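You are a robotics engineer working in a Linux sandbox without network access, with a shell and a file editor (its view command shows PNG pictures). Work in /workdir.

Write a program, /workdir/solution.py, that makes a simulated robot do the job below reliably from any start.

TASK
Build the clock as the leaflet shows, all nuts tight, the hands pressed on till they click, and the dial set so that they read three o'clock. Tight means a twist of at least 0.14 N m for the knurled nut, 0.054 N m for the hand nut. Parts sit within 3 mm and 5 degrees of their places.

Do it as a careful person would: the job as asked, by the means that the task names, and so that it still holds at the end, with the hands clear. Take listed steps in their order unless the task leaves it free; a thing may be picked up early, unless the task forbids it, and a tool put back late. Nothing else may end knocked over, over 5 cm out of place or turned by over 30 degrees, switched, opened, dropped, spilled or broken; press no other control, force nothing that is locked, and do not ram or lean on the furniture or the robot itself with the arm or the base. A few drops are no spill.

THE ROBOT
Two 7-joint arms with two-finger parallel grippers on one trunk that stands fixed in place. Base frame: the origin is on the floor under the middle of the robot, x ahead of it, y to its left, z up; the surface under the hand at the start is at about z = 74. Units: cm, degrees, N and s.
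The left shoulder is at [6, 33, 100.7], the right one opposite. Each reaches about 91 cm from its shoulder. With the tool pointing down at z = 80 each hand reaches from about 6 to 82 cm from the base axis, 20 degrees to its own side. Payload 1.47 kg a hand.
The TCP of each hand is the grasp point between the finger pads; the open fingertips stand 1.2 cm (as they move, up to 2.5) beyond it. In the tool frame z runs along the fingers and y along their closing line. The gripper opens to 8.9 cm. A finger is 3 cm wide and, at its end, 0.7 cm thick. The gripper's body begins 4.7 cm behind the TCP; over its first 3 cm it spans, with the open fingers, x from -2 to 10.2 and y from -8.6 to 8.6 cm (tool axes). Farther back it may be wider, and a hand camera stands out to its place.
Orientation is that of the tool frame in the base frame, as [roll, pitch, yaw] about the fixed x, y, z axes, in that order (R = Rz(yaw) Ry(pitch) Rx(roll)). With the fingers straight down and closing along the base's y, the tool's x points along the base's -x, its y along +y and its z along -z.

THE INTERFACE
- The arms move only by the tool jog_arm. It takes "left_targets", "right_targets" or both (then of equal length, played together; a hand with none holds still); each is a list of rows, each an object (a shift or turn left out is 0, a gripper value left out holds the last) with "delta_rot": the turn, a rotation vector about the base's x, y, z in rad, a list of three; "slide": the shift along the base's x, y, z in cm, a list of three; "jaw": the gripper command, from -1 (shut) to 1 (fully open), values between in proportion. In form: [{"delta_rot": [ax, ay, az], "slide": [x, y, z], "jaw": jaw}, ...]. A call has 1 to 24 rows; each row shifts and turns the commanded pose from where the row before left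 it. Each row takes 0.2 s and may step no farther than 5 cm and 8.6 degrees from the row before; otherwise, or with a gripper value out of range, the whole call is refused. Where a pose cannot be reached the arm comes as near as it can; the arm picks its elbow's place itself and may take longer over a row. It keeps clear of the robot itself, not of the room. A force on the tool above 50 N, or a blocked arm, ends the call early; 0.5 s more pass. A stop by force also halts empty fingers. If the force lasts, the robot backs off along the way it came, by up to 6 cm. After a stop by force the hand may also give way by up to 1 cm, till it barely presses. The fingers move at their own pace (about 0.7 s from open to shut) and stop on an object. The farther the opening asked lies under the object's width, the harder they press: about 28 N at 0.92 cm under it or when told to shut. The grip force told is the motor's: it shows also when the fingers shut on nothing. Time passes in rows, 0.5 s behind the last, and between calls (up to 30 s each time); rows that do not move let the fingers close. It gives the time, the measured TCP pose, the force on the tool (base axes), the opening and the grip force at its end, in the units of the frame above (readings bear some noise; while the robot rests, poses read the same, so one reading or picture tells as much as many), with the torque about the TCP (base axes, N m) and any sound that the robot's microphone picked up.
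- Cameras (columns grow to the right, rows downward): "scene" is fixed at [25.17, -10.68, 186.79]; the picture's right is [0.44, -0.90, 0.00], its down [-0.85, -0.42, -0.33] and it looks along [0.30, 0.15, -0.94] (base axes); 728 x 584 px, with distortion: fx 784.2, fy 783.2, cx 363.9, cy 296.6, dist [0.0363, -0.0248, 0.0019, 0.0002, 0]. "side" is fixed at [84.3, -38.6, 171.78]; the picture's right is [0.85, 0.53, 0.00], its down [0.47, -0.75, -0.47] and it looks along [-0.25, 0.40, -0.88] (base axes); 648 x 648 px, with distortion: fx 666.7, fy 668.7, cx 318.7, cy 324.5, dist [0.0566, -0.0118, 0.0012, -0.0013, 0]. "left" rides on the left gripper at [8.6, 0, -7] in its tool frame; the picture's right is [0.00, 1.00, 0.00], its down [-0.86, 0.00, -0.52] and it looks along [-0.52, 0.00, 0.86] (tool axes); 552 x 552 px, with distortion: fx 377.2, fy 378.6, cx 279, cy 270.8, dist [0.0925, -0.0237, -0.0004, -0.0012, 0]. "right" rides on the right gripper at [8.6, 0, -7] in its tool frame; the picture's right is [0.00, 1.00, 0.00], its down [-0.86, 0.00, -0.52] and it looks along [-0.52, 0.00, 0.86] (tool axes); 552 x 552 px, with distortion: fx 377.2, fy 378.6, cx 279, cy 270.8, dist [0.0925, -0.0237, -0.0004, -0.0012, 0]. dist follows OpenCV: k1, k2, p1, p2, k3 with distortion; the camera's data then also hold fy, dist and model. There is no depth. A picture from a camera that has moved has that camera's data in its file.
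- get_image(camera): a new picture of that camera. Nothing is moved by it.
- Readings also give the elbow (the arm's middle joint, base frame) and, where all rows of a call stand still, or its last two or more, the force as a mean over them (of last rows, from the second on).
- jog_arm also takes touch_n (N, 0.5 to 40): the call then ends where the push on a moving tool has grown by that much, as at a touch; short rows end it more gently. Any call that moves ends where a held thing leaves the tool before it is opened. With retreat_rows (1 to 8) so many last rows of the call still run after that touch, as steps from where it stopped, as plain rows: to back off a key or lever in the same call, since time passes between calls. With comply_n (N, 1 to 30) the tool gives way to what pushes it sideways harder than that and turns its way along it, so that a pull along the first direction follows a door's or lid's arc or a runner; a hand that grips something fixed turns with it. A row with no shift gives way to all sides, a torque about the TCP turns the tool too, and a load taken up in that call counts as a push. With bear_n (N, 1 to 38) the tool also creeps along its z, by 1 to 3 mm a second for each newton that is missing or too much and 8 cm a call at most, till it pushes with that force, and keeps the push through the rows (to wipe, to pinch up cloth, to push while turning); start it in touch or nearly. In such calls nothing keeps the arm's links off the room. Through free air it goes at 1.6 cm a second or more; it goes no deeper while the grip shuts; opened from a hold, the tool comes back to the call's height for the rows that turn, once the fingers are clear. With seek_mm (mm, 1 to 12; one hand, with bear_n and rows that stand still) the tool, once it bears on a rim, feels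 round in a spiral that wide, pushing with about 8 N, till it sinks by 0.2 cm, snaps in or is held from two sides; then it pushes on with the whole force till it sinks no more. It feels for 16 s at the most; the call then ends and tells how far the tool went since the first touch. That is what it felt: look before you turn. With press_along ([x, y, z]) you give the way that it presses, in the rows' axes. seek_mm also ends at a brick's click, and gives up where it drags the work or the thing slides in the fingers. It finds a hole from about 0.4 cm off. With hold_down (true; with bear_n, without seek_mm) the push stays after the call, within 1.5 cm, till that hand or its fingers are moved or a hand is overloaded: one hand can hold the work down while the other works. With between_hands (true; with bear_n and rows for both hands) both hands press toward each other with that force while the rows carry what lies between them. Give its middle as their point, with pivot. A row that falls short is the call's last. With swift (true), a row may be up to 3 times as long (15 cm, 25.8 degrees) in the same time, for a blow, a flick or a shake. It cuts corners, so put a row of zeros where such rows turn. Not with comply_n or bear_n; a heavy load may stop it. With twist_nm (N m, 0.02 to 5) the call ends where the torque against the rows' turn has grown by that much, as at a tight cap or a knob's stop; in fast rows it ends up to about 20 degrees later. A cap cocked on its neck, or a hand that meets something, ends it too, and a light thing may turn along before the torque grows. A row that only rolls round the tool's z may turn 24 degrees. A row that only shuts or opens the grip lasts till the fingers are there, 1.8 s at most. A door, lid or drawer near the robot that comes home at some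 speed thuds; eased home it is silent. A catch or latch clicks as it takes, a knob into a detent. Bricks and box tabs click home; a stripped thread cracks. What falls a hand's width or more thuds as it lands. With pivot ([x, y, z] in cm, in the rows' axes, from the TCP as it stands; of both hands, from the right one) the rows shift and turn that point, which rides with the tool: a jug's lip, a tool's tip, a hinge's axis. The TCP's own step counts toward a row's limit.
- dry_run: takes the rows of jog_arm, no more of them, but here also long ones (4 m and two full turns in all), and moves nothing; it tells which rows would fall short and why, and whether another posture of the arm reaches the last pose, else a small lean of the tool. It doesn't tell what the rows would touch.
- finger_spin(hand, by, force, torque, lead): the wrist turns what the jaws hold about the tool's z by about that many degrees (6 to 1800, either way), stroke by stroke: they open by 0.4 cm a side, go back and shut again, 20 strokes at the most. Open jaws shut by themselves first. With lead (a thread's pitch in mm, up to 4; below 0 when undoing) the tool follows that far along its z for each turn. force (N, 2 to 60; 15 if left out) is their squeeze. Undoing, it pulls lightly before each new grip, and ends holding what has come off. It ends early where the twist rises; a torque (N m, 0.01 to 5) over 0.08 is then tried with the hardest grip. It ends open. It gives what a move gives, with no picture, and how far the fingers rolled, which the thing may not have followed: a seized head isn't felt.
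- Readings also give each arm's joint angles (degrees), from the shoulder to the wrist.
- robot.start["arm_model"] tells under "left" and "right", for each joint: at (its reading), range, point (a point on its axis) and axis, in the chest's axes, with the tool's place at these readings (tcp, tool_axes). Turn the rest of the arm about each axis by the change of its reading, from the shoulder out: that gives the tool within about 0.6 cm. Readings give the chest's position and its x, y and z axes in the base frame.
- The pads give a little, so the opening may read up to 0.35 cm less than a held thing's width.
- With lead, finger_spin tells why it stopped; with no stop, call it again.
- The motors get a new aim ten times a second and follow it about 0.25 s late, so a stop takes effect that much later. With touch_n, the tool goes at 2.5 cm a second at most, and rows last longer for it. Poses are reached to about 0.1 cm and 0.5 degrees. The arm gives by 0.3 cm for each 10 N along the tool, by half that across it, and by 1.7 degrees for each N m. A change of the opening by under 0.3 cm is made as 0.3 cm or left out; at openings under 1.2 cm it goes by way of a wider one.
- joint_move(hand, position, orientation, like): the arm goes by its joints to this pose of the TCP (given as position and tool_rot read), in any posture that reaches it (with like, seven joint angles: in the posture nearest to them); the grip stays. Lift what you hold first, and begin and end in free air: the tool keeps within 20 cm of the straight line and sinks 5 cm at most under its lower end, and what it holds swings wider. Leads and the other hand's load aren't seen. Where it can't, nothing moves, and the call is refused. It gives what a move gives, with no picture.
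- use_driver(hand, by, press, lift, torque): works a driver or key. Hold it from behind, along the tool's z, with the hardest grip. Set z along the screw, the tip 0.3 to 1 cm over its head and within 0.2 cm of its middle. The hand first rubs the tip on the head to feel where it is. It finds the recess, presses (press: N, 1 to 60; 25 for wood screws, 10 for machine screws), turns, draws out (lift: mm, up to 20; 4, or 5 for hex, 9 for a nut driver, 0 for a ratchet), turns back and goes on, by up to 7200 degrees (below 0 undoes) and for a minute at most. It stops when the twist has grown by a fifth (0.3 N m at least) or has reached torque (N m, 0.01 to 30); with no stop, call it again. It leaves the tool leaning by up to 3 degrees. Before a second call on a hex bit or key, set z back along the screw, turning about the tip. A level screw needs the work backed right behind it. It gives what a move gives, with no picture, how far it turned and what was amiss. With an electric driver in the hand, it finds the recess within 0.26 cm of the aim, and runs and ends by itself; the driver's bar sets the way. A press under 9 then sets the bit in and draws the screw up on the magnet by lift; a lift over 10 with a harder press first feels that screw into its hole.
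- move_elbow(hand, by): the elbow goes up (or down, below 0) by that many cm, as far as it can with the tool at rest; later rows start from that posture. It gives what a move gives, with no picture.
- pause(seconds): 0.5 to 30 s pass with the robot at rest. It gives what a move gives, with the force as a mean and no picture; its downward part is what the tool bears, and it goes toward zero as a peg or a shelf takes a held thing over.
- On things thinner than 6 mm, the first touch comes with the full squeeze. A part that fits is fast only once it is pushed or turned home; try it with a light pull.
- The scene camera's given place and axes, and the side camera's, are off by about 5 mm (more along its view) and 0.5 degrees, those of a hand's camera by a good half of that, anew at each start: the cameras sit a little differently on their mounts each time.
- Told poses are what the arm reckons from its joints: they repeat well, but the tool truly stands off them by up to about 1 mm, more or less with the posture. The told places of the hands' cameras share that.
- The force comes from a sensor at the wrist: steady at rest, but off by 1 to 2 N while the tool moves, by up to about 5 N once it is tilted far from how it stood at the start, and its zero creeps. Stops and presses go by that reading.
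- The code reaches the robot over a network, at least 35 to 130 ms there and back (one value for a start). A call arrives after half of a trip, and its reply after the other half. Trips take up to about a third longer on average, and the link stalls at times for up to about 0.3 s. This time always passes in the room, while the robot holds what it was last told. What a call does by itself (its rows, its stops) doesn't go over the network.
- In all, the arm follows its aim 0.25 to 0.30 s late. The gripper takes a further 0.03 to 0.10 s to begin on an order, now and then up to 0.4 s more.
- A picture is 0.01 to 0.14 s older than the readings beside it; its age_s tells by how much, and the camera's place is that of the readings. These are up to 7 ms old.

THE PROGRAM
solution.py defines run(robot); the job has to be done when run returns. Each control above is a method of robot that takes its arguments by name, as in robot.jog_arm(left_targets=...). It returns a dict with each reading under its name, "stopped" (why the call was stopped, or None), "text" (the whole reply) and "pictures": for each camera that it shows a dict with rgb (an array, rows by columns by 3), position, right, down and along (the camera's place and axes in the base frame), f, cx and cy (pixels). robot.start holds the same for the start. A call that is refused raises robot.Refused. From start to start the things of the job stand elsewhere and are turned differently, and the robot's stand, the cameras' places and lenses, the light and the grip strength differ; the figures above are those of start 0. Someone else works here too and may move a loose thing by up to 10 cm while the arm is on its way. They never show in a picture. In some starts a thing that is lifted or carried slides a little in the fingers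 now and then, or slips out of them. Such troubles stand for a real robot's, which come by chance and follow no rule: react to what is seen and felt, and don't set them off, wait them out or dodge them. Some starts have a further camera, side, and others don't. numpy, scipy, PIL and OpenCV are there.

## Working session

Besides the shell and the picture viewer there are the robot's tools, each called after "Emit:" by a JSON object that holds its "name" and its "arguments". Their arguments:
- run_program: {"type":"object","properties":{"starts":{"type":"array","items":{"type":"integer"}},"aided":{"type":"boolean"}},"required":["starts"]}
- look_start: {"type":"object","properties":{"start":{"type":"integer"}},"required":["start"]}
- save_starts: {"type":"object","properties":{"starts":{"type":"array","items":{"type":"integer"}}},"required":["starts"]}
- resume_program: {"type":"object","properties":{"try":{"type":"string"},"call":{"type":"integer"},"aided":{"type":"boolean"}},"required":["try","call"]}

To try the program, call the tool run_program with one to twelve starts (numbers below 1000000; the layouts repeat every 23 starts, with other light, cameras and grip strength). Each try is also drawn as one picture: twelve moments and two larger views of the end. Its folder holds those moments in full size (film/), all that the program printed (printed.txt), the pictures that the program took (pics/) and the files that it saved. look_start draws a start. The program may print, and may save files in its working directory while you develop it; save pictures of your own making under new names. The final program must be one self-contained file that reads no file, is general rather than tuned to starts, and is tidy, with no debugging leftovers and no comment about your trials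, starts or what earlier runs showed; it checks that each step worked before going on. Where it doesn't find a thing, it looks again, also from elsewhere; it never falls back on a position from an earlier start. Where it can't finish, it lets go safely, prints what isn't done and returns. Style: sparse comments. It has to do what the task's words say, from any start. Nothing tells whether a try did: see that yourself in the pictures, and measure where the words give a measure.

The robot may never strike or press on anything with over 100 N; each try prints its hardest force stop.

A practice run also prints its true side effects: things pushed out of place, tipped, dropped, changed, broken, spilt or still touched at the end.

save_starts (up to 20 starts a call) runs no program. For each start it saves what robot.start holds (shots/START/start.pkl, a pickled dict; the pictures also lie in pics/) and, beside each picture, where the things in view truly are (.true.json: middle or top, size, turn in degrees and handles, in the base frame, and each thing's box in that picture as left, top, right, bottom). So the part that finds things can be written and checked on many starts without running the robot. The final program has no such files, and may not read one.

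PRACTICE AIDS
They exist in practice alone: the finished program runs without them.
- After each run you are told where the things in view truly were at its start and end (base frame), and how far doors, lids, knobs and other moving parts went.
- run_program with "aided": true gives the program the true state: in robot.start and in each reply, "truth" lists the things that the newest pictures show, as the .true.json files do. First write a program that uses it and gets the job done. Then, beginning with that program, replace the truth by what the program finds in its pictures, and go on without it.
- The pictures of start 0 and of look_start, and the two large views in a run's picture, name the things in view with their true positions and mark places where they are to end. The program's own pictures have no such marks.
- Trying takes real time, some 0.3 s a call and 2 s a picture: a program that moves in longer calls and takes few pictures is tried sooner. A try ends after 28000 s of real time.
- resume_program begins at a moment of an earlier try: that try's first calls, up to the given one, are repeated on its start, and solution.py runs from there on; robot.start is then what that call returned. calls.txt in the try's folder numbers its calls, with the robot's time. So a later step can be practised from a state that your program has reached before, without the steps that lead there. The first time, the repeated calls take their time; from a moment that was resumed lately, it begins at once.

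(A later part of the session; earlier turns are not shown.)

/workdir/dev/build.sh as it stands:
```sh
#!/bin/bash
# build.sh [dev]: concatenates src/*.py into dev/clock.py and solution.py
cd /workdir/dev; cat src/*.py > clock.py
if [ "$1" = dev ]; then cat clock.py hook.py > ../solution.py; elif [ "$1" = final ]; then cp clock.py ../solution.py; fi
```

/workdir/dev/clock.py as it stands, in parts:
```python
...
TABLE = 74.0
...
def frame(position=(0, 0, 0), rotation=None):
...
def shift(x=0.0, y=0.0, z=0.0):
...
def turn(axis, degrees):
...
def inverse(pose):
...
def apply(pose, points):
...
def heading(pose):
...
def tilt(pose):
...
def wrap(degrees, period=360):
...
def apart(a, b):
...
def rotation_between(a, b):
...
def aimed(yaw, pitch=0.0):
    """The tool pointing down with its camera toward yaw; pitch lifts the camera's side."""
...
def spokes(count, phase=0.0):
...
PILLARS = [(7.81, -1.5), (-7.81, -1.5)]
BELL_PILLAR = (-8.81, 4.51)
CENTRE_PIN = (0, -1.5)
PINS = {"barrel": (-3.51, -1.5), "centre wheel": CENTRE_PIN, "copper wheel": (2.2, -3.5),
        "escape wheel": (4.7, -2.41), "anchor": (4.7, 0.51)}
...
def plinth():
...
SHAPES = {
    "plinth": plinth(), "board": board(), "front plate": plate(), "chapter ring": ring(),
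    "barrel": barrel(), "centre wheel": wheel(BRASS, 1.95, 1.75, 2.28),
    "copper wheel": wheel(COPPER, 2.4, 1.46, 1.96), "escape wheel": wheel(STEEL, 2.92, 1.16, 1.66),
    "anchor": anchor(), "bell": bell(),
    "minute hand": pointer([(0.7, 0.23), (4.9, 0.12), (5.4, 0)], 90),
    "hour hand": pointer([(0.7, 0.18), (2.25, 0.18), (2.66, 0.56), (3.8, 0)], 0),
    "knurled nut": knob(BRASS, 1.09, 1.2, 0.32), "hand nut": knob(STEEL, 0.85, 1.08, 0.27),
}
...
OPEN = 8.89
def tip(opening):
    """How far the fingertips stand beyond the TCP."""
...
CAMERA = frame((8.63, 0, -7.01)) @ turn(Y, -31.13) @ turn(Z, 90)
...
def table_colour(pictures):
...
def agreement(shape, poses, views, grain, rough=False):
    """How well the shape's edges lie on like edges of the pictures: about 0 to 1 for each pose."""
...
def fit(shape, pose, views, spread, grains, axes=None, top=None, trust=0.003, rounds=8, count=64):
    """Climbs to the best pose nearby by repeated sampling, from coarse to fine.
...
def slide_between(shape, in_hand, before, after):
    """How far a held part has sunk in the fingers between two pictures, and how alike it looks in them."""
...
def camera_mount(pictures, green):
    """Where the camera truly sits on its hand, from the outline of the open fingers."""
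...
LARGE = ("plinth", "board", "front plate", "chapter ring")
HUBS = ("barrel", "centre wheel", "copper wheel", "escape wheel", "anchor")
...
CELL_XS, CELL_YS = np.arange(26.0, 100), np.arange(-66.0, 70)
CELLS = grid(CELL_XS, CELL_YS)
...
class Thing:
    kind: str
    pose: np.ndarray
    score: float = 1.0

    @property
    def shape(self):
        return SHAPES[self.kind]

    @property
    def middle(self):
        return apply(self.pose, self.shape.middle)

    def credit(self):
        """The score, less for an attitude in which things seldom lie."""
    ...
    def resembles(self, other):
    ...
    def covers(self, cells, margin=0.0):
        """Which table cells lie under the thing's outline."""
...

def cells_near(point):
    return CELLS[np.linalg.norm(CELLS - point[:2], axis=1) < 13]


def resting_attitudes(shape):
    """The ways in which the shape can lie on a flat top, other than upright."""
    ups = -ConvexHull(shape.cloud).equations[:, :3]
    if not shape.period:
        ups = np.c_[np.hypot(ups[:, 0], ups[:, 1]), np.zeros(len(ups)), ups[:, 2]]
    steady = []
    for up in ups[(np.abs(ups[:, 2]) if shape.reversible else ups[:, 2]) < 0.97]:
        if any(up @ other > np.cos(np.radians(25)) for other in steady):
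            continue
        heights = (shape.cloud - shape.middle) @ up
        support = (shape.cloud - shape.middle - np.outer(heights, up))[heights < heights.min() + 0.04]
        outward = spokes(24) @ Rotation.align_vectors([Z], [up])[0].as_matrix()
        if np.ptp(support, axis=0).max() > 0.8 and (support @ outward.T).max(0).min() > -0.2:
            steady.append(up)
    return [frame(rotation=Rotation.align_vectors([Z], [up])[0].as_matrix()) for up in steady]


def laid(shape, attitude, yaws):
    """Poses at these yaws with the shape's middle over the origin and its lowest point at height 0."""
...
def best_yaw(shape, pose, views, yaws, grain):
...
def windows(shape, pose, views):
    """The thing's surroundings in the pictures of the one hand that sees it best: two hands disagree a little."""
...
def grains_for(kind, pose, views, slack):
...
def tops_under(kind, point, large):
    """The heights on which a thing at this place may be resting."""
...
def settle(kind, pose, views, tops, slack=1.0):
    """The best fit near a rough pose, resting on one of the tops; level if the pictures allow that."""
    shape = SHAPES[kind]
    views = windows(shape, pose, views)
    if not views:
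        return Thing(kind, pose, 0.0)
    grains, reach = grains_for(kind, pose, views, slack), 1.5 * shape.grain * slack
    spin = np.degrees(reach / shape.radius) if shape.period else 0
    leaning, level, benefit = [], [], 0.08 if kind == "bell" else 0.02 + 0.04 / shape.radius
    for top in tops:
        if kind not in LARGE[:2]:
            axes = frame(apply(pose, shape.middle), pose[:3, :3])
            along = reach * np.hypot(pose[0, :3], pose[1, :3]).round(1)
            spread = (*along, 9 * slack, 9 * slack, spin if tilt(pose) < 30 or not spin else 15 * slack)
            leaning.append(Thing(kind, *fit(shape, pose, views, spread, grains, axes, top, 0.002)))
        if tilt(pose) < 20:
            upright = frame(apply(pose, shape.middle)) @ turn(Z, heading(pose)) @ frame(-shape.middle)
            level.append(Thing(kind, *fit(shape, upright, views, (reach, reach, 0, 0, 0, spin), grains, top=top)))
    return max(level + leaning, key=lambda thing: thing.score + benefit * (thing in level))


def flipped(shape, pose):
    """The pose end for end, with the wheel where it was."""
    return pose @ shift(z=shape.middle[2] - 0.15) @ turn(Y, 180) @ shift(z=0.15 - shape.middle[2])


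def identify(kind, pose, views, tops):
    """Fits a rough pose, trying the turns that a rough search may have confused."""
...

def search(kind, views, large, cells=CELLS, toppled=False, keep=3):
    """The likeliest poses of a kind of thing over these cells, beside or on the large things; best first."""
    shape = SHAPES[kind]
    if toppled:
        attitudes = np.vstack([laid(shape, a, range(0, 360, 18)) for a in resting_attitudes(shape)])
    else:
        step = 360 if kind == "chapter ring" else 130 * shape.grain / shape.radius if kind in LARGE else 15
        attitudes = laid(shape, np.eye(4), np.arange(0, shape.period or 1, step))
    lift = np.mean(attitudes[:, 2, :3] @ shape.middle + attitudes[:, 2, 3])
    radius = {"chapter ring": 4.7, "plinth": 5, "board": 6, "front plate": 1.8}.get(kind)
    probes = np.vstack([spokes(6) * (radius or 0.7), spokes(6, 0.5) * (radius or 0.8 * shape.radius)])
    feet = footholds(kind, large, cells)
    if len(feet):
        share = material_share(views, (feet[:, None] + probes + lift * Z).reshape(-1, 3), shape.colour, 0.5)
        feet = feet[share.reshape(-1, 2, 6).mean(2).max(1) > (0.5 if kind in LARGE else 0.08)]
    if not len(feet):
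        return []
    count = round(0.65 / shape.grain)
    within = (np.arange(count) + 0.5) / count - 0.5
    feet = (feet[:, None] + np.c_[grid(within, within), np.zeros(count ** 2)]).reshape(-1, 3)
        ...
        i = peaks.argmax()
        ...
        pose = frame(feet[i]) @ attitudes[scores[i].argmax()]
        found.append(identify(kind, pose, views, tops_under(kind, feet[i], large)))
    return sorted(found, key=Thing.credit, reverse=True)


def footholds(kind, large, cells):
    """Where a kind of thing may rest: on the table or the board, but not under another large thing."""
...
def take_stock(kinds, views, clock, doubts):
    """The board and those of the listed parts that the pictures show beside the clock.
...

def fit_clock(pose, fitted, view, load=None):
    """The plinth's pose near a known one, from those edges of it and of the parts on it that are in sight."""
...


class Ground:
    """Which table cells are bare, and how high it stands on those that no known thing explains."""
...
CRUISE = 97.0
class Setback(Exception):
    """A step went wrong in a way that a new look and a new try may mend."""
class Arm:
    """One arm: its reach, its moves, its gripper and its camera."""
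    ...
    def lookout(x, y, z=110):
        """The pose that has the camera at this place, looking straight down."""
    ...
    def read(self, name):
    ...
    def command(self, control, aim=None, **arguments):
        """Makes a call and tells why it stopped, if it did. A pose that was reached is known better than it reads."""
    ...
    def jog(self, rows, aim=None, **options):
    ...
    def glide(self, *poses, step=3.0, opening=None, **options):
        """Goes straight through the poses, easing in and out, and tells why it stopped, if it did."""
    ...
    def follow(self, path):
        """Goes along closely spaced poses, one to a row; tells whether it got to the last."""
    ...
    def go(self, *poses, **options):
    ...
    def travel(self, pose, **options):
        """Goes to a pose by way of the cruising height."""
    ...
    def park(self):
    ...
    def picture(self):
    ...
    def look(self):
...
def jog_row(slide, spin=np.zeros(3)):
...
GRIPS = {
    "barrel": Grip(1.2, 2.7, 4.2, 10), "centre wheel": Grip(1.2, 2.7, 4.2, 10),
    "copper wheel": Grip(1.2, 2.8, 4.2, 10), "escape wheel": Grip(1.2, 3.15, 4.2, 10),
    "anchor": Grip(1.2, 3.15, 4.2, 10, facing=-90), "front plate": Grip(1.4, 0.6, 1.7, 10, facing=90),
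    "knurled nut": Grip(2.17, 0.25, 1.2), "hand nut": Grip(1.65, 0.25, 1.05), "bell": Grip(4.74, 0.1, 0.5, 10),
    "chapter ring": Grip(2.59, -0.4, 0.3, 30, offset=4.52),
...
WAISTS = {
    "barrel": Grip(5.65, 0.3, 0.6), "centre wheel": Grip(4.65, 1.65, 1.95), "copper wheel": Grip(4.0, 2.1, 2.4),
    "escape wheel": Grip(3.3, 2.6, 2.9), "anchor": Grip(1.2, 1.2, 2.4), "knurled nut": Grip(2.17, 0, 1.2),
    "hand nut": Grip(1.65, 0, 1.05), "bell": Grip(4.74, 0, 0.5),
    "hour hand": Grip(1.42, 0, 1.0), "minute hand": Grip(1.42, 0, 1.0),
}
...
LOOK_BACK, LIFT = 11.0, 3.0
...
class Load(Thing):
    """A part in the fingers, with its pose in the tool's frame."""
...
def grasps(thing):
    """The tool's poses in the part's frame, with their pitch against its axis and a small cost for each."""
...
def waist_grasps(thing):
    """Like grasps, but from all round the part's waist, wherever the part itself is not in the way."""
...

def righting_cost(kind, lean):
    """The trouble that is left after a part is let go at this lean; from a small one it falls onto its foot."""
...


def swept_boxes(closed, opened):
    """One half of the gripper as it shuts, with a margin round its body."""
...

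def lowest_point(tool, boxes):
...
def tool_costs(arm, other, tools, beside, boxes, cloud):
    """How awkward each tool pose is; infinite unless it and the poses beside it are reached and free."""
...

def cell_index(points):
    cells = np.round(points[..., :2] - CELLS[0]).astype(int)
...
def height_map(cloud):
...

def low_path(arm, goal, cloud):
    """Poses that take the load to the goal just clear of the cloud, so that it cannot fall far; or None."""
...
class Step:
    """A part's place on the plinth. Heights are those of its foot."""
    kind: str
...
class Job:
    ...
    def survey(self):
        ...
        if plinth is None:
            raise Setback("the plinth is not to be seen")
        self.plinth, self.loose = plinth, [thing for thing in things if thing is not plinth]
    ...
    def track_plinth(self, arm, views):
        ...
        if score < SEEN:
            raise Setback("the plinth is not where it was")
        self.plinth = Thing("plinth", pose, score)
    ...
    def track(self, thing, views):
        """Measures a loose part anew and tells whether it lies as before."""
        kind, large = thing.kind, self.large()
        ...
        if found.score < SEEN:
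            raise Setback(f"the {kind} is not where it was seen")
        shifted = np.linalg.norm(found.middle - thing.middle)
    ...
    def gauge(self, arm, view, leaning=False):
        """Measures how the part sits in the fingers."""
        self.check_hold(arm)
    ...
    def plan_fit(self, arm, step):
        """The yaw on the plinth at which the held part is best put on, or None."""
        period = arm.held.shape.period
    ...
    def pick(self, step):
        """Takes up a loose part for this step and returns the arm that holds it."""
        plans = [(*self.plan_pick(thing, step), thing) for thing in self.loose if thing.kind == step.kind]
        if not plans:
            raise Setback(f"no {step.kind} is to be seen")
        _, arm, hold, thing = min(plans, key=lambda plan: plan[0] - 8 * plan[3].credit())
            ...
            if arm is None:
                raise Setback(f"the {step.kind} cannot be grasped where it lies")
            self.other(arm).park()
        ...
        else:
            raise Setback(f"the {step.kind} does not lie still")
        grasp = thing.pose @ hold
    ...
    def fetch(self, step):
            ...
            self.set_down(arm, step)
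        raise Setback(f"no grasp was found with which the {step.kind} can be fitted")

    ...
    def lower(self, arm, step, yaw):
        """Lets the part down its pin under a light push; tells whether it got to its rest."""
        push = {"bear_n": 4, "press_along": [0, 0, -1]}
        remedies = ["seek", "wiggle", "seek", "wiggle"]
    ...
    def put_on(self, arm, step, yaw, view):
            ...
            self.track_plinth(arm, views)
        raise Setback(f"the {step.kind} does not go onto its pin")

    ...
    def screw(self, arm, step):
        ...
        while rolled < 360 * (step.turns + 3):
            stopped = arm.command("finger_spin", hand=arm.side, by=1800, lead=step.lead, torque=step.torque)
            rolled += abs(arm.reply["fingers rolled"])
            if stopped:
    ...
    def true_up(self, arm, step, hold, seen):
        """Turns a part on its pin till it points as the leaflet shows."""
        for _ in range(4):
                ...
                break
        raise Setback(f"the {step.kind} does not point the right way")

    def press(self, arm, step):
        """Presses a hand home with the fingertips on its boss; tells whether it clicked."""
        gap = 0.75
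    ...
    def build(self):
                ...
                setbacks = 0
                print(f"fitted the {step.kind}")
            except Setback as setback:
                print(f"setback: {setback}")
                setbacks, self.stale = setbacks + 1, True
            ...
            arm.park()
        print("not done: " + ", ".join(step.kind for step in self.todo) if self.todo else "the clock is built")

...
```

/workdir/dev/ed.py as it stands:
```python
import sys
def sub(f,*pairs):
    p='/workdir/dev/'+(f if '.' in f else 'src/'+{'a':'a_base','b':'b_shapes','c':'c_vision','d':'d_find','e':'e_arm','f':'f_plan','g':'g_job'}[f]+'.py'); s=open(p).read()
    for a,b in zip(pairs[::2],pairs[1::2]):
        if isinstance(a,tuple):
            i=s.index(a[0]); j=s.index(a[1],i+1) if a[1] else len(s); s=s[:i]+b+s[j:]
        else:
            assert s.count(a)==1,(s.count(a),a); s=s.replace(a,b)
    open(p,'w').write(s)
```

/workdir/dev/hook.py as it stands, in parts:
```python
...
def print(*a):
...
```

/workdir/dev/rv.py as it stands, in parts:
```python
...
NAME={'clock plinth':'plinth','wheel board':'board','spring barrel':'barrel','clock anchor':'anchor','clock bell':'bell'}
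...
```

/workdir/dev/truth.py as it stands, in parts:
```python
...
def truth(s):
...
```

```bash
cd /workdir/dev
cat > src/g_job.py <<'EOF'


# ---------------------------------------------------------------- the job

@dataclass
class Step:
    """A part's place on the plinth. Heights are those of its foot."""
    kind: str
    at: tuple
    entry: float        # just over its pin
    rest: float         # where it stops when it is put on
    seat: float = None  # where it ends after screwing or pressing
    lead: float = 0
    torque: float = 0

    def __post_init__(self):
        self.seat = self.seat or self.rest


@dataclass
class Plan:
    cost: float
    thing: Thing
    arm: Arm
    grip: Grip
    hold: np.ndarray    # the tool's pose in the part's frame
    direct: bool        # whether the part can be fitted with this hold

    @property
    def tool(self):
        return self.thing.pose @ self.hold

    def load(self):
        return Load(self.thing.kind, inverse(self.hold), grip=self.grip, origin=self.tool)


def nut_step(at, stud_top):
    return Step("knurled nut", at, stud_top, stud_top - 0.63, stud_top - 1.22, 1.0, 0.22)


STEPS = [Step(kind, at, 11.5 if at == CENTRE_PIN else 6.6, 2.5) for kind, at in PINS.items()] + [
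    Step("front plate", CENTRE_PIN, 11.5, 6.8),
    nut_step(PILLARS[0], 8.4), nut_step(PILLARS[1], 8.4),
    Step("bell", BELL_PILLAR, 6.3, 4.6), nut_step(BELL_PILLAR, 7.65),
    Step("chapter ring", CENTRE_PIN, 8.5, 8.0),
    Step("hour hand", CENTRE_PIN, 11.5, 8.7, 8.5), Step("minute hand", CENTRE_PIN, 11.5, 9.7, 9.5),
    Step("hand nut", CENTRE_PIN, 11.5, 11.05, 10.55, 0.8, 0.11),
]
POINTERS = ("anchor", "hour hand", "minute hand")
OVER_PINS = 12.7
SEEN = 0.22


class Workshop:
    """What is where on the table, and the plans that follow from it."""

    def __init__(self, robot):
        self.arms = [Arm(robot, side) for side in ("left", "right")]
        self.todo = list(STEPS)
        self.plinth = self.ground = None
        self.loose, self.fitted, self.doubts, self.misses = [], [], [], []

    def other(self, arm):
        return self.arms[arm is self.arms[0]]

    def built(self):
        return [Thing(thing.kind, self.plinth.pose @ thing.pose) for thing in self.fitted]

    def large(self):
        return [self.plinth] + [thing for thing in self.loose if thing.kind in LARGE]

    def obstacles(self, near=None, but=None):
        things = [self.plinth, *self.built(), *(thing for thing in self.loose if thing is not but)]
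        cloud = np.vstack([self.ground.cloud] + [thing.cloud() for thing in things])
        return cloud if near is None else cloud[np.linalg.norm(cloud[:, :2] - near[:2], axis=1) < 34]

    def goal(self, step, height, yaw=0):
        return self.plinth.pose @ shift(*step.at, height) @ turn(Z, yaw)

    # -------- looking

    def survey(self, variant):
        """Looks at the whole table from above with both hands, each time from slightly other places."""
        near, far, inner = ((42, 73, 9), (37, 66, 3), (48, 71, 15))[variant % 3]
        for arm in sorted(self.arms, key=lambda arm: -abs(arm.pose[1, 3])):
            arm.park()
        views = []
        for arm in self.arms:
            arm.grip(OPEN)
            ys = np.linspace(arm.home[1, 3], np.sign(arm.home[1, 3]) * inner, 3)
            pictures = [arm.picture()]
            for x, y in [(near, y) for y in ys[1:]] + [(far, y) for y in ys[::-1]]:
                arm.swing(arm.lookout(x, y))
                pictures.append(arm.picture())
            arm.swing(arm.home)
            if arm.mount is None:
                arm.green = table_colour(pictures)
                mount, score = camera_mount(pictures, arm.green)
                arm.mount = mount if score > 0.5 else CAMERA
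            views += [arm.view(picture) for picture in pictures]
        self.find_plinth(views)
        clock = [self.plinth] + self.built()
        self.loose = take_stock([step.kind for step in self.todo], views, clock, self.doubts)
        self.ground = Ground(views, clock + self.loose)

    def find_plinth(self, views):
        poses = [thing.pose for thing in search("plinth", views, [], keep=2)[:1]]
        if self.fitted:
            poses = [pose @ turn(Z, 180 * (pose[:3, 0] @ self.plinth.pose[:3, 0] < 0)) for pose in poses]
            poses.append(self.plinth.pose)
        fits = [fit_clock(pose, self.fitted, min(views, key=lambda view: apart(view.pose, pose))) for pose in poses]
        if not fits or max(thing.score for thing in fits) < SEEN:
            raise Setback("the plinth is not to be seen")
        self.plinth = max(fits, key=Thing.credit)

    def track_plinth(self, view, load=None):
        found = fit_clock(self.plinth.pose, self.fitted, view, load)
        if found.score < SEEN:
            raise Setback("the plinth is not where it was")
        self.plinth = found

    def track(self, thing, views):
        """Measures a loose part anew and tells whether it lies as before."""
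        kind, toppled = thing.kind, tilt(thing.pose) > 25
        tops = [None] if thing.astray else tops_under(kind, thing.middle, self.large())
        found = settle(kind, thing.pose, views, tops, 0.6)
        if toppled and len(views) == 1:
            found = max(found, identify(kind, found.pose, views, tops), key=Thing.credit)
        last = windows(thing.shape, found.pose, views[-1:])
        score = min(found.score, 1.6 * agreement(thing.shape, found.pose[None], last, 0.1)[0])
        least = 0.27 if toppled or thing.astray or len(views) > 1 else 0.4
        if score < least - 0.06 * min(2, sum(thing.resembles(doubt) for doubt in self.doubts)):
            self.doubts.append(thing)
            raise Setback(f"the {kind} is not where it was seen")
        shifted = np.linalg.norm(found.middle - thing.middle)
        turned = np.degrees(np.linalg.norm(rotation_between(thing.pose, found.pose)))
        thing.pose, thing.score = found.pose, found.score
        return shifted < 1.0 and turned < 10

    def search_clock(self, step):
        """Looks closely for a part that has come to lie somewhere on the clock."""
        arm = min(self.arms, key=lambda arm: np.linalg.norm(arm.shoulder - self.plinth.pose[:2, 3]))
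        self.other(arm).park()
        views = []
        for x, y, _ in apply(self.plinth.pose, [(-8, 3, 0), (0, -6, 0), (8, 3, 0)]):
            arm.swing(arm.lookout(min(x, 72), y, 106))
            views.append(arm.look())
            self.track_plinth(views[-1])
        if found := search_astray(step.kind, views, [self.plinth] + self.built(), self.doubts):
            self.loose.append(found)

    def inspect(self, view, step, yaw, height):
        """How the part sits in its place, in the plinth's frame; None if it is not to be seen there."""
        shape, goal = SHAPES[step.kind], self.goal(step, height, yaw)
        views = windows(shape, goal, [view])
        if not views:
            return None
        if step.kind in POINTERS:
            goal = best_yaw(shape, goal, views, np.arange(-180, 180, 2), 0.1)
        spread = (0.1, 0.1, 0.1, 0, 0, shape.period and 2)
        pose, score = fit(shape, goal, views, spread, grains_for(step.kind, goal, views, 0.6))
        least = {"chapter ring": 0.45, "centre wheel": 0.12}.get(step.kind, SEEN + 0.1 * (step.kind in POINTERS))
        return Thing(step.kind, inverse(self.plinth.pose) @ pose, score) if score > least else None

    # -------- planning

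    def fitting_costs(self, arm, step, tools):
        grip, axis = GRIPS[step.kind], self.goal(step, 0)[:3, 3]
        cloud = self.obstacles(axis)
        cloud = cloud[np.linalg.norm(cloud[:, :2] - axis[:2], axis=1) > 0.85]
        beside = [shift(z=OVER_PINS - step.seat) @ tools]
        costs = tool_costs(arm, self.other(arm), tools, beside, swept_boxes(grip.width, grip.width + 0.9), cloud)
        cameras = (tools @ CAMERA)[:, :2, 3]
        return costs + np.linalg.norm(cameras - self.plinth.pose[:2, 3], axis=1) / 12

    def picking_costs(self, arm, thing, grip, holds):
        tools = thing.pose @ holds
        leans = np.degrees(np.arccos(np.clip(-tools[:, 2, 2], -1, 1)))
        costs, use = np.full(len(holds), np.inf), leans < 62
        beside = [tools[use] @ shift(z=-LOOK_BACK), shift(z=LIFT) @ tools[use]]
        costs[use] = tool_costs(arm, self.other(arm), tools[use], beside, swept_boxes(grip.width, grip.opening),
                                self.obstacles(thing.middle, but=thing))
        for miss in self.misses:
            costs += 4 * ((np.linalg.norm(tools[:, :3, 3] - miss[:3, 3], axis=1) < 1.5)
                          & (np.sum(tools[:, :3, :3] * miss[:3, :3], axis=(1, 2)) > 2.8))
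        return costs + leans / 30 + 0.2 * (apart(arm.pose, arm.home) < 1)

    def direct_costs(self, arm, step, holds, pitches):
        """The cost of fitting the part with each hold."""
        period = SHAPES[step.kind].period
        costs, use = np.full(len(holds), np.inf), np.abs(pitches) <= GRIPS[step.kind].steepest
        for yaw in range(0, 360, period or 360):
            costs[use] = np.minimum(costs[use], self.fitting_costs(arm, step, self.goal(step, step.seat, yaw) @ holds[use]))
        if not period:
            costs = np.array([costs[pitches == pitch].min() for pitch in pitches])
        return costs + np.abs(pitches) / 8

    def plan_pick(self, thing, step):
        """A grasp that also fits the part if there is one, else one that puts it down in a better way; or None."""
        families = [(GRIPS[thing.kind], *grasps(thing))]
        if tilt(thing.pose) > 25 and thing.kind in WAISTS:
            families.append((WAISTS[thing.kind], *waist_grasps(thing)))
        plans = []
        for arm in self.arms:
            for grip, holds, pitches, costs in families:
                costs = costs + self.picking_costs(arm, thing, grip, holds)
                if grip is GRIPS[thing.kind]:
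                    direct = costs + self.direct_costs(arm, step, holds, pitches)
                    plans.append(Plan(direct.min(), thing, arm, grip, holds[direct.argmin()], True))
                for pitch in set(pitches):
                    lean = min(abs(wrap(pitch - np.clip(pitch, -35, 62))), abs(wrap(pitch - 62)))
                    staged = np.where(pitches == pitch, costs, np.inf) + abs(pitch) / 30 + righting_cost(thing.kind, lean)
                    plans.append(Plan(staged.min() + (14 if grip.offset else 7), thing, arm, grip, holds[staged.argmin()], False))
        for plan in sorted(plans, key=lambda plan: plan.cost):
            if np.isfinite(plan.cost) and (plan.direct or self.plan_rest(plan.arm, step, plan.load(), thing) is not None):
                return plan
        return None

    def plan_fit(self, arm, step):
        """The yaw on the plinth at which the held part is best put on, or None."""
        grip, load = GRIPS[step.kind], arm.held
        if load.grip is not grip or abs(load.pitch) > grip.steepest + 4:
            return None
        yaws = np.arange(0, 360, load.shape.period or 10)
        tools = np.array([self.goal(step, step.seat, yaw) for yaw in yaws]) @ inverse(load.pose)
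        costs = self.fitting_costs(arm, step, tools) - 0.2 * tools[:, :3, 0] @ arm.pose[:3, 0]
        return yaws[costs.argmin()] if np.isfinite(costs.min()) else None

    def plan_rest(self, arm, step, load, but=None):
        """The tool's pose for putting a held part on the bare table, as upright as may be and in easy reach; or None."""
        cloud, target = self.obstacles(but=but), self.goal(step, 0)[:2, 3]
        bare = self.ground.bare.reshape(len(CELL_XS), -1) & (height_map(cloud) == TABLE)
        room = cv2.distanceTransform(np.pad(bare, 1).astype(np.uint8), cv2.DIST_L2, 3)[1:-1, 1:-1]
        fitter = min(self.arms, key=lambda arm: np.linalg.norm(arm.shoulder - target))
        cells = CELLS[(room.ravel() > 2) & (CELLS % 3 == 0).all(1) & (np.abs(CELLS[:, 1]) < 45)]
        distances = np.linalg.norm(cells - fitter.shoulder, axis=1)
        awkward = np.maximum(0, np.abs(distances - 47) - 10) / 4 + np.linalg.norm(cells - target, axis=1) / 40
        boxes, options = swept_boxes(load.grip.width, load.grip.opening), []
        for lean in [0, 30, 45, 55, 62, 70, -20, -28, -35, -42] + [load.pitch] * (-52 < load.pitch < 74):
            part = aimed(0, lean) @ load.pose
            foot = apply(part, load.shape.cloud)[:, 2].min()
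            fall = max(0, foot - lowest_point(aimed(0, lean), boxes) + 0.12)
            base = shift(*-apply(part, load.shape.middle)[:2], TABLE + fall - foot) @ aimed(0, lean)
            options.append((righting_cost(load.kind, tilt(part)) + 4 * fall, base))
        for trouble, base in sorted(options, key=lambda option: option[0]):
            tools = np.tile([turn(Z, yaw) @ base for yaw in range(0, 360, 30)], (len(cells), 1, 1))
            tools[:, :2, 3] += np.repeat(cells, 12, 0)
            outline = apply(load.pose, load.shape.cloud[::len(load.shape.cloud) // 60 + 1])
            margins = room[cell_index(outline @ tools[:, :3, :3].transpose(0, 2, 1) + tools[:, None, :3, 3])].min(1)
            costs = np.repeat(awkward, 12) + np.maximum(0, (8 if trouble > 10 else 6) - margins) / 2
            order = np.argsort(costs, kind="stable")
            order = order[(margins[order] > 1.5) & (np.repeat(distances, 12)[order] < 66)]
            for batch in np.array_split(order[:720], 6):
                beside = [shift(z=LIFT) @ tools[batch], tools[batch] @ shift(z=-LIFT)]
                total = costs[batch] + tool_costs(arm, self.other(arm), tools[batch], beside, boxes, cloud)
                if np.isfinite(total).any():
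                    return tools[batch[total.argmin()]]
        return None


class Job(Workshop):
    """The moves that build the clock."""

    # -------- a part in the fingers

    def gauge(self, arm, view, leaning=False):
        """Measures how the part sits in the fingers."""
        load = arm.held
        pose = view.tool @ load.pose
        across = np.cross(view.tool[:3, 1], pose[:3, 2])
        across /= np.linalg.norm(across)
        axes = frame(apply(view.tool, (0, 0, tip(load.grip.width) - 0.5)),
                     np.c_[across, np.cross(pose[:3, 2], across), pose[:3, 2]])
        views = windows(load.shape, pose, [view])
        spin, sway = load.shape.period and 1.0, 4 if load.grip.high - load.grip.low < 0.8 else 1
        spread = (0.2, 0.1, 0.1, sway, 3, 2 * spin) if leaning else (0.12, 0.05, 0, 0, 0, 1.5 * spin)
        pose, load.score = fit(load.shape, pose, views, spread, grains_for(load.kind, pose, views, 1.0)[-3:], axes)
        load.pose = load.gauged = inverse(view.tool) @ pose
        load.view = view

    def recheck(self, arm):
        """Takes a picture, and allows for it if the part has slid in the fingers."""
        load, view = arm.held, arm.look()
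        slide, likeness = slide_between(load.shape, load.gauged, load.view, view)
        if likeness > 0.35:
            load.pose = inverse(view.tool) @ shift(z=-slide * (slide > 0.12)) @ view.tool @ load.gauged
        return view

    def pick(self, step):
        """Takes up a loose part for this step and returns the arm that holds it."""
        things = [thing for thing in self.loose if thing.kind == step.kind]
        if not things:
            self.doubts = [doubt for doubt in self.doubts if doubt.kind != step.kind]
            raise Setback(f"no {step.kind} is to be seen")
        for _ in range(4):
            plans = [plan for thing in things if (plan := self.plan_pick(thing, step))]
            if not plans:
                self.doubts += things
                raise Setback(f"the {step.kind} cannot be grasped where it lies")
            plan = min(plans, key=lambda plan: plan.cost - 8 * plan.thing.credit())
            self.other(plan.arm).park()
            plan.arm.travel(plan.tool @ shift(z=-LOOK_BACK), opening=OPEN)
            views = [plan.arm.look()]
            if self.track(plan.thing, views):
                plan.arm.go(plan.tool @ shift(z=-4.5), opening=plan.grip.opening)
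                if self.track(plan.thing, views + [plan.arm.look()]):
                    self.grasp(plan)
                    return plan.arm
            things = [plan.thing]
        raise Setback(f"the {step.kind} does not lie still")

    def close_on(self, arm, tool, grip):
        """Goes in along the tool and shuts the fingers; tells whether something of the right width is between them."""
        arm.go(tool @ shift(z=-3.5))
        arm.glide(tool, step=0.7, touch_n=7)
        return apart(arm.pose, tool) < 0.3 and abs(arm.grip(0) - grip.width) < 0.4

    def grasp(self, plan):
        arm, lean = plan.arm, tilt(plan.thing.pose)
        if not self.close_on(arm, plan.tool, plan.grip):
            self.misses.append(plan.tool)
            raise Setback(f"the fingers missed the {plan.thing.kind}")
        self.loose.remove(plan.thing)
        arm.held = plan.load()
        if lean < 25:
            self.gauge(arm, arm.look(), lean > 1)
        else:
            arm.held.gauged, arm.held.view = arm.held.pose, arm.look()
        arm.go(shift(z=LIFT) @ plan.tool, step=1.0)

    def carry(self, arm, goal):
        path = low_path(arm, goal, self.obstacles())
        if path is not None and arm.follow(path):
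            arm.go(goal, step=2.0)
        else:
            arm.travel(goal)

    def set_down(self, arm, step):
        """Puts the held part on a free spot of the table, or else back where it lay."""
        load = arm.held
        for _ in range(3):
            tool = self.plan_rest(arm, step, load)
            tool = load.origin if tool is None else tool
            self.carry(arm, shift(z=LIFT) @ tool)
            arm.glide(shift(z=1.4) @ tool, step=0.8, touch_n=5)
            arm.glide(shift(z=0.03) @ tool, step=0.25, touch_n=4)
            if arm.pose[2, 3] < tool[2, 3] + 1.2:
                break
            self.ground.bare[np.linalg.norm(CELLS - tool[:2, 3], axis=1) < 5] = False
        self.let_go(arm, load.grip.opening)
        self.loose.append(Thing(step.kind, fallen(load.shape, tool @ load.pose, load.kind), 0.5))
        arm.go(arm.pose @ shift(z=-LIFT), step=1.2)

    def let_go(self, arm, opening):
        arm.held = None
        arm.grip(opening)

    # -------- putting a part on

    def aim(self, arm, step, yaw, height):
        return self.goal(step, height, yaw) @ inverse(arm.held.pose)

    def height(self, arm):
        return (inverse(self.plinth.pose) @ arm.pose @ arm.held.pose)[2, 3]

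    def lower(self, arm, step):
        """Lets the part down its pin under a light push; tells whether it got to its rest."""
        ring = step.kind == "chapter ring"
        push = {"bear_n": 3 if ring else 4, "press_along": [0, 0, -1]}
        remedies = ["circle", "wiggle"] * 2 if ring else ["seek", "wiggle"] * 2
        gap = self.height(arm) - step.rest
        for _ in range(18):
            arm.jog([{}] * int(np.clip(6 * gap + 3, 3, 24)), comply_n=2, **push)
            before, gap = gap, self.height(arm) - step.rest
            if gap < -0.5:
                return False
            if before - gap > 0.12:
                continue
            if gap > 0.2:
                self.recheck(arm)
                gap = self.height(arm) - step.rest
            if gap < 0.2 or gap < 0.33 and len(remedies) < 4:
                return True
            if not remedies:
                break
            remedy = remedies.pop(0)
            if remedy == "seek" and gap > step.entry - step.rest - 0.45:
                arm.jog([{}] * 3, seek_mm=3, **push)
            elif remedy == "circle":
                spiral = np.vstack([spokes(11) * 0.1, spokes(11) * 0.2, [0, 0, 0]])
                arm.jog([jog_row(slide) for slide in np.diff(spiral, axis=0, prepend=0)], comply_n=2.5, **push)
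            else:
                swing = Z * np.radians(0.5 if step.kind in LARGE else 2.0)
                pivot = (arm.pose @ arm.held.pose)[:3, 3] - arm.pose[:3, 3]
                rows = [jog_row(0 * Z, way * swing) for way in [1] * 4 + [-1] * 8 + [1] * 4]
                arm.jog(rows, comply_n=2, pivot=pivot.tolist(), **push)
            gap = self.height(arm) - step.rest
        return False

    def put_on(self, arm, step, yaw):
        """Puts the held part on its pin and keeps hold of it."""
        self.carry(arm, self.aim(arm, step, yaw, OVER_PINS))
        for _ in range(2):
            self.track_plinth(self.recheck(arm), arm.held)
            arm.go(self.aim(arm, step, yaw, OVER_PINS))
            if step.entry < OVER_PINS - 2:
                arm.go(self.aim(arm, step, yaw, step.entry + 0.9), step=1.0, touch_n=6)
                self.track_plinth(self.recheck(arm), arm.held)
            arm.go(self.aim(arm, step, yaw, step.entry + 0.8), self.aim(arm, step, yaw, step.entry + 0.25), step=0.4)
            if self.lower(arm, step):
                # The part on its pin tells more exactly than any picture where the plinth stands.
                error = (arm.pose @ arm.held.pose - self.goal(step, 0))[:2, 3]
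                self.plinth.pose = shift(*error) @ self.plinth.pose
                return
            arm.jog([jog_row(0.4 * Z)] * int((step.entry + 1.2 - self.height(arm)) / 0.4 + 1), comply_n=2)
            arm.go(shift(z=OVER_PINS - self.height(arm)) @ arm.pose)
        raise Setback(f"the {step.kind} does not go onto its pin")

    def place(self, step):
        """Fetches a part and puts it on; returns the arm, its hold of the part, and the part's yaw on the plinth."""
        for _ in range(5):
            arm = self.pick(step)
            if (yaw := self.plan_fit(arm, step)) is not None:
                self.put_on(arm, step, yaw)
                return arm, inverse(arm.held.gauged), yaw
            self.set_down(arm, step)
        raise Setback(f"no grasp was found with which the {step.kind} can be fitted")

    def feel_for(self, step):
        """Like place, for a part that is in its place already; None if the fingers do not find it there."""
        holds, pitches, costs = grasps(Thing(step.kind, self.goal(step, step.rest)))
        holds, costs = holds[pitches == 0], costs[pitches == 0]
        options = [(costs + self.fitting_costs(arm, step, self.goal(step, step.seat) @ holds), arm) for arm in self.arms]
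        costs, arm = min(options, key=lambda option: option[0].min())
        if not np.isfinite(costs.min()):
            return None
        hold, grip = holds[costs.argmin()], GRIPS[step.kind]
        self.other(arm).park()
        arm.travel(self.goal(step, OVER_PINS) @ hold, opening=4.5 + grip.offset / 2)
        self.track_plinth(arm.look())
        arm.go(self.goal(step, OVER_PINS) @ hold, opening=grip.width + 1.0)
        if self.close_on(arm, self.goal(step, step.rest) @ hold, grip):
            return arm, hold, 0
        self.withdraw(arm, step)
        return None

    def withdraw(self, arm, step):
        """Opens the fingers, lifts them over the pins and takes a picture."""
        opening, top = GRIPS[step.kind].width + 0.9, self.plinth.pose[2, 3] + OVER_PINS + 3.5
        self.let_go(arm, max(opening, arm.read("opening")))
        arm.go(shift(z=2.0) @ arm.pose, step=0.8)
        arm.go(shift(z=max(2.0, top - arm.pose[2, 3])) @ arm.pose, opening=max(4.5, opening))
        return arm.look()

    # -------- making it fast

    def screw(self, arm, step, hold):
        """Runs the nut down till the twist has risen to the torque wanted."""
        self.let_go(arm, GRIPS[step.kind].width + 0.8)
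        spot = frame(self.goal(step, step.rest)[:3, 3]) @ turn(Z, heading(arm.pose @ inverse(hold)))
        arm.glide(spot @ shift(*-hold[:2, 3]) @ hold, step=0.3, touch_n=5)
        rolled = 0
        while rolled < 360 * (10 * (step.rest - step.seat) / step.lead + 2):
            stopped = arm.command("finger_spin", hand=arm.side, by=1100, lead=step.lead, torque=step.torque)
            rolled += max(90, abs(arm.reply["fingers rolled"]))
            if "torque" in str(stopped):
                return
            if stopped:
                break
        raise Setback(f"the {step.kind} does not come tight")

    def true_up(self, arm, step, hold, view, height, within):
        """Turns a part on its pin till it points as the leaflet shows."""
        grip = GRIPS[step.kind]
        for _ in range(8):
            if (seen := self.inspect(view, step, 0, height)) is None:
                break
            error = wrap(heading(seen.pose))
            if abs(error) < within:
                return
            # The fingers keep clear of the arms or the blade, and of as much of the clock as they can.
            turned = np.clip(error, -40, 40)
            start = self.goal(step, height + 0.03, turned)
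            arm.go(shift(z=3.5) @ start @ hold, opening=grip.width + 0.9)
            if not self.close_on(arm, start @ hold, grip):
                break
            arm.go(*(start @ turn(Z, -turned * share) @ hold for share in (0.25, 0.5, 0.75, 1)))
            view = self.withdraw(arm, step)
        raise Setback(f"the {step.kind} does not point the right way")

    def press(self, arm, step):
        """Presses a hand home with the fingertips on its boss; tells whether it clicked."""
        gap = 0.75
        x, y = arm.pose[:2, 0]
        boss = frame(self.goal(step, step.rest + 1.0)[:3, 3]) @ aimed(np.degrees(np.arctan2(y, x))) @ shift(z=-tip(gap))
        arm.go(shift(z=3.2) @ boss, opening=1.5)
        arm.go(shift(z=0.4) @ boss, step=1.0)
        arm.grip(gap)
        for force in (8, 16, 24, 32, 38, None):
            if force:
                arm.jog([{}] * 5, bear_n=force)
            else:
                arm.jog([jog_row(-0.06 * Z)] * 4 + [{}] * 2)
            if clicked := "snap" in str(arm.reply.get("heard")):
                break
        arm.go(shift(z=0.5 + 0.03 * max(0, arm.read("force")[2])) @ arm.pose, step=0.5)
        return clicked

    def is_fast(self, arm, step, hold):
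        """Tries a hand with a light pull."""
        tool = self.goal(step, step.seat + 0.1) @ hold
        arm.go(shift(z=3.5) @ tool, opening=GRIPS[step.kind].width + 0.9)
        if not self.close_on(arm, tool, GRIPS[step.kind]):
            return False
        resists = arm.glide(shift(z=0.5) @ tool, step=0.05, touch_n=3) is not None
        arm.glide(tool, step=0.1, touch_n=6)
        return resists

    def perform(self, step, placed):
        arm, hold, yaw = placed
        if step.lead:
            self.screw(arm, step, hold)
        view = self.withdraw(arm, step)
        if step.kind in POINTERS:
            self.true_up(arm, step, hold, view, step.rest, 1.8)
        elif not self.inspect(view, step, yaw, step.seat) and (step.kind == "chapter ring" or not step.lead):
            if step.kind == "chapter ring" or not (placed := self.feel_for(step)):
                raise Setback(f"the {step.kind} is not in its place")
            self.withdraw(placed[0], step)
        if step.seat < step.rest and not step.lead:
            fast = self.press(arm, step)
            view = self.withdraw(arm, step)
            if not fast:
                fast = self.is_fast(arm, step, hold)
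                view = self.withdraw(arm, step)
            if not fast:
                raise Setback(f"the {step.kind} does not click home")
            self.true_up(arm, step, hold, view, step.seat, 2.8)
        self.fitted.append(Thing(step.kind, shift(*step.at, step.seat) @ turn(Z, yaw)))

    # -------- the whole

    def clear_hands(self, step):
        for arm in self.arms:
            if arm.held:
                self.set_down(arm, step)
            elif arm.mount is not None and arm.pose[2, 3] < CRUISE - 3:
                arm.grip(min(OPEN, arm.read("opening") + 1.0))
                arm.glide(arm.pose @ shift(z=-LIFT), step=1.0)

    def start_over(self, step, setbacks):
        """Takes stock anew. If a part has gone missing, tries its place and the rest of the clock."""
        self.clear_hands(step)
        self.survey(max(0, setbacks - 1))
        wanted = sum(other.kind == step.kind for other in self.todo)
        if self.handled and sum(thing.kind == step.kind for thing in self.loose) < wanted:
            self.search_clock(step)
            if not any(thing.astray for thing in self.loose):
                return self.feel_for(step)
        return None

    def build(self):
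        setbacks = 0
        while self.todo and setbacks < 9:
            step = self.todo[0]
            try:
                placed = self.start_over(step, setbacks) if setbacks or self.plinth is None else None
                self.perform(step, placed or self.place(step))
                print(f"fitted the {step.kind}")
                self.todo.pop(0)
                setbacks = 0
            except Setback as setback:
                print(f"setback: {setback}")
                setbacks += 1
        for _ in range(3):
            try:
                self.clear_hands(step)
                for arm in self.arms:
                    arm.park()
                break
            except Setback as setback:
                print(f"setback: {setback}")
        print("not done: " + ", ".join(step.kind for step in self.todo) if self.todo else "the clock is built")


def run(robot):
    Job(robot).build()
EOF
python - <<'EOF'
from ed import sub
sub('g', "        if self.handled and sum(", "        if step.kind in self.handled and sum(",
 "self.loose, self.fitted, self.doubts, self.misses = [], [], [], []\n", "self.loose, self.fitted, self.doubts, self.misses = [], [], [], []\n        self.handled = set()\n",
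 "        self.loose.remove(plan.thing)\n", "        self.loose.remove(plan.thing)\n        self.handled.add(plan.thing.kind)\n",
 "fallen(load.shape, tool @ load.pose, load.kind)", "fallen(load.kind, tool @ load.pose)")
sub('f', ('def righting_cost', 'def swept_boxes'), '''def steadiness(kind):
    """The lean from which a part that is let go still falls onto its foot."""
    return 7 if kind in HUBS[1:] else 35


def righting_cost(kind, lean):
    """The trouble that is left after a part is let go at this lean."""
    return 2 * lean / steadiness(kind) if lean <= steadiness(kind) else 10 + lean / 12


def fallen(kind, pose):
    """Where a part is likely to lie after it is let go just over the table."""
    shape = SHAPES[kind]
    if tilt(pose) <= steadiness(kind):
        return shift(*pose[:2, 3], TABLE) @ turn(Z, heading(pose))
    return pose


''')
sub('d', "    score: float = 1.0\n", "    score: float = 1.0\n    astray: bool = False    # lying on the clock, at whatever height\n",
 ('    leaning, level, benefit = ', 'def flipped'), '''    leaning, level, benefit = [], [], 0.08 if kind == "bell" else 0.02 + 0.04 / shape.radius
    for top in tops:
        rise = 2 * reach if top is None else 0
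        if kind not in LARGE[:2]:
            axes = frame(apply(pose, shape.middle), pose[:3, :3])
            along = reach * np.hypot(pose[0, :3], pose[1, :3]).round(1) + rise * np.abs(pose[2, :3])
            spread = (*along, 9 * slack, 9 * slack, spin if tilt(pose) < 30 or not spin else 15 * slack)
            leaning.append(Thing(kind, *fit(shape, pose, views, spread, grains, axes, top, 0.002)))
        if tilt(pose) < 20:
            upright = frame(apply(pose, shape.middle)) @ turn(Z, heading(pose)) @ frame(-shape.middle)
            level.append(Thing(kind, *fit(shape, upright, views, (reach, reach, rise, 0, 0, spin), grains, top=top)))
    return max(level + leaning, key=lambda thing: thing.score + benefit * (thing in level))


''',
 '''"""The best fit near a rough pose, resting on one of the tops; level if the pictures allow that."""''',
 '''"""The best fit near a rough pose, resting on one of the tops (None: at any height); level if that fits."""''',
 '''def search(kind, views, large, cells=CELLS, toppled=False, keep=3):
    """The likeliest poses of a kind of thing over these cells, beside or on the large things; best first."""''',
 '''def search(kind, views, large, cells=CELLS, toppled=False, keep=3, heights=None):
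    """The likeliest poses of a kind of thing over these cells, best first.

    It rests beside or on the large things, or else at about the given heights.
    """''',
 "    feet = footholds(kind, large, cells)\n", "    feet = footholds(kind, large, cells) if heights is None else np.c_[cells, heights]\n",
 "found.append(identify(kind, pose, views, tops_under(kind, feet[i], large)))", "found.append(identify(kind, pose, views, tops_under(kind, feet[i], large) if heights is None else [None]))",
 'def fit_clock(', '''def search_astray(kind, views, clock, doubts):
    """A part of this kind that lies somewhere on the clock, or None."""
    heights = cv2.morphologyEx(height_map(np.vstack([thing.cloud() for thing in clock])), cv2.MORPH_OPEN, np.ones((3, 3)))
    if kind in LARGE:
        heights = cv2.dilate(heights, np.ones((9, 9)))
    cells = CELLS[clock[0].covers(CELLS, 1.0)]
    found = [thing for toppled in (False, True)[:1 + (kind not in LARGE)]
             for thing in search(kind, views, [], cells, toppled, 5, heights[cell_index(cells)])
             if not any(thing.resembles(other) for other in clock + doubts)]
    best = max(found, key=Thing.credit, default=None)
    return Thing(kind, best.pose, best.score, True) if best and best.credit() > 0.3 else None


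def fit_clock(''')
# move the cell helpers up to the finding section
s=open('src/f_plan.py').read(); i=s.index('def cell_index'); j=s.index('def low_path'); blk=s[i:j]; open('src/f_plan.py','w').write(s[:i]+s[j:])
sub('d', ('def cells_near', 'def resting_attitudes'), blk)
EOF
./build.sh; python -m pyflakes clock.py 2>/dev/null | head; cat > t5.py <<'EOF'
# planner dry run on all layouts, from truth (tilted parts from stock files where there are some)
from rv import *
class Rob: pass
def setup(lay):
    r=Rob(); r.start=TR.start(lay); J=Job(r); f=f'stock/{lay+46}.pkl'
    if os.path.exists(f):
        F,J.ground=pickle.load(open(f,'rb')); F=[Thing(*x) for x in F]
    else:
        F=[]; J.ground=pickle.load(open('stock/46.pkl','rb'))[1]; J.ground.cloud=J.ground.cloud[J.ground.cloud[:,0]>88]; J.ground.bare[:]=True
        for t in TR.truth(lay):
            k=NAME.get(t['name'],t['name'])
            if k in SHAPES:
                sh=SHAPES[k]; c=(sh.cloud.min(0)+sh.cloud.max(0))/2
                F.append(Thing(k,frame([*t['centre'][:2],max(74,t['foot_top_z'][0])])@turn(Z,t['yaw'])@shift(-c[0],-c[1],0),.6))
    J.plinth=[f for f in F if f.kind=='plinth'][0]; J.loose=[f for f in F if f is not J.plinth]
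    for a in J.arms: a.pose=a.home
    return J
def dry(J,st):
    o=''; worst=0
    for it in range(4):
        T=[t for t in J.loose if t.kind==st.kind]
        if not T: return o+' none',99
        P=[p for t in T if (p:=J.plan_pick(t,st))]
        if not P: J.loose.remove(T[0]); return o+' NOPLAN(%s)'%T[0].middle.round(),99
        p=min(P,key=lambda p:p.cost); a=p.arm; J.loose.remove(p.thing); a.held=p.load(); y=J.plan_fit(a,st); a.pose=shift(z=LIFT)@p.tool
        o+=' %s%s%.0f/%.1f'%(a.side[0].upper(),'' if p.grip is GRIPS[st.kind] else 'w',a.held.pitch,p.cost); worst=max(worst,p.cost)
        goal=J.aim(a,st,y,OVER_PINS) if y is not None else J.plan_rest(a,st,a.held)
        if low_path(a,goal if y is not None else shift(z=LIFT)@goal,J.obstacles()) is None: o+='^'
        a.pose=a.home
        if y is not None: return o,worst
        P=fallen(st.kind,goal@a.held.pose); o+='>%s'%('t%.0f'%tilt(P) if tilt(P)>1 else '')
        if tilt(P)>1:
            A=min(resting_attitudes(SHAPES[st.kind]),key=lambda A:-A[2,:3]@P[2,:3]); c=apply(P,SHAPES[st.kind].middle)
            P=max(shift(c[0],c[1],TABLE)@laid(SHAPES[st.kind],A,range(0,360,5)),key=lambda Q:Q[:3,2]@P[:3,2])
        J.loose.append(Thing(st.kind,P))
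    return o+' STUCK',99
if __name__=='__main__':
  for lay in map(int,sys.argv[1:]):
    J=setup(lay); out=[]; t0=time.time()
    for st in STEPS:
        o,w=dry(J,st); J.fitted.append(Thing(st.kind,shift(*st.at,st.seat)))
        if '>' in o or '^' in o or w>5: out.append(st.kind[:4]+st.kind[-2:]+o)
    print(lay,J.plinth.pose[:2,3].round(),'%.0fs'%(time.time()-t0),'; '.join(out),flush=True)
EOF
export OMP_NUM_THREADS=1; (python t5.py $(seq 0 2 22) > /tmp/a.txt 2>&1 &  python t5.py $(seq 1 2 22) > /tmp/b.txt 2>&1; wait); sort -n /tmp/a.txt /tmp/b.txt
```

```text
                                                              ~~~~~~~~~~~~~^~~~~~~~~~~~~~~~~~~~~~~~~
                                                              ~~~~~~~~~~~~~^~~~~~~~~~~~~~~~~~~~~~~~~
                                                  ~~~~~~~~~~~~~~^^^^^^^^^^^^^^^^^^^^^^^^^^^^^^^^^^^^
                                                  ~~~~~~~~~~~~~~^^^^^^^^^^^^^^^^^^^^^^^^^^^^^^^^^^^^
                           ~~~~~~~~~~~^^^^^^
                           ~~~~~~~~~~~^^^^^^
        ~~~^^^^^^
        ~~~^^^^^^
    P=[p for t in T if (p:=J.plan_pick(t,st))]
    P=[p for t in T if (p:=J.plan_pick(t,st))]
    for lean in [0, 30, 45, 55, 62, 70, -20, -28, -35, -42] + [load.pitch] * (-52 < load.pitch < 74):
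    for lean in [0, 30, 45, 55, 62, 70, -20, -28, -35, -42] + [load.pitch] * (-52 < load.pitch < 74):
    if np.isfinite(plan.cost) and (plan.direct or self.plan_rest(plan.arm, step, plan.load(), thing) is not None):
    if np.isfinite(plan.cost) and (plan.direct or self.plan_rest(plan.arm, step, plan.load(), thing) is not None):
    o,w=dry(J,st); J.fitted.append(Thing(st.kind,shift(*st.at,st.seat)))
    o,w=dry(J,st); J.fitted.append(Thing(st.kind,shift(*st.at,st.seat)))
  File "/workdir/dev/clock.py", line 1540, in plan_pick
  File "/workdir/dev/clock.py", line 1540, in plan_pick
  File "/workdir/dev/clock.py", line 1564, in plan_rest
  File "/workdir/dev/clock.py", line 1564, in plan_rest
  File "/workdir/dev/t5.py", line 23, in dry
  File "/workdir/dev/t5.py", line 23, in dry
  File "/workdir/dev/t5.py", line 41, in <module>
  File "/workdir/dev/t5.py", line 41, in <module>
Traceback (most recent call last):
Traceback (most recent call last):
TypeError: can't multiply sequence by non-int of type 'numpy.bool'
TypeError: can't multiply sequence by non-int of type 'numpy.bool'
```

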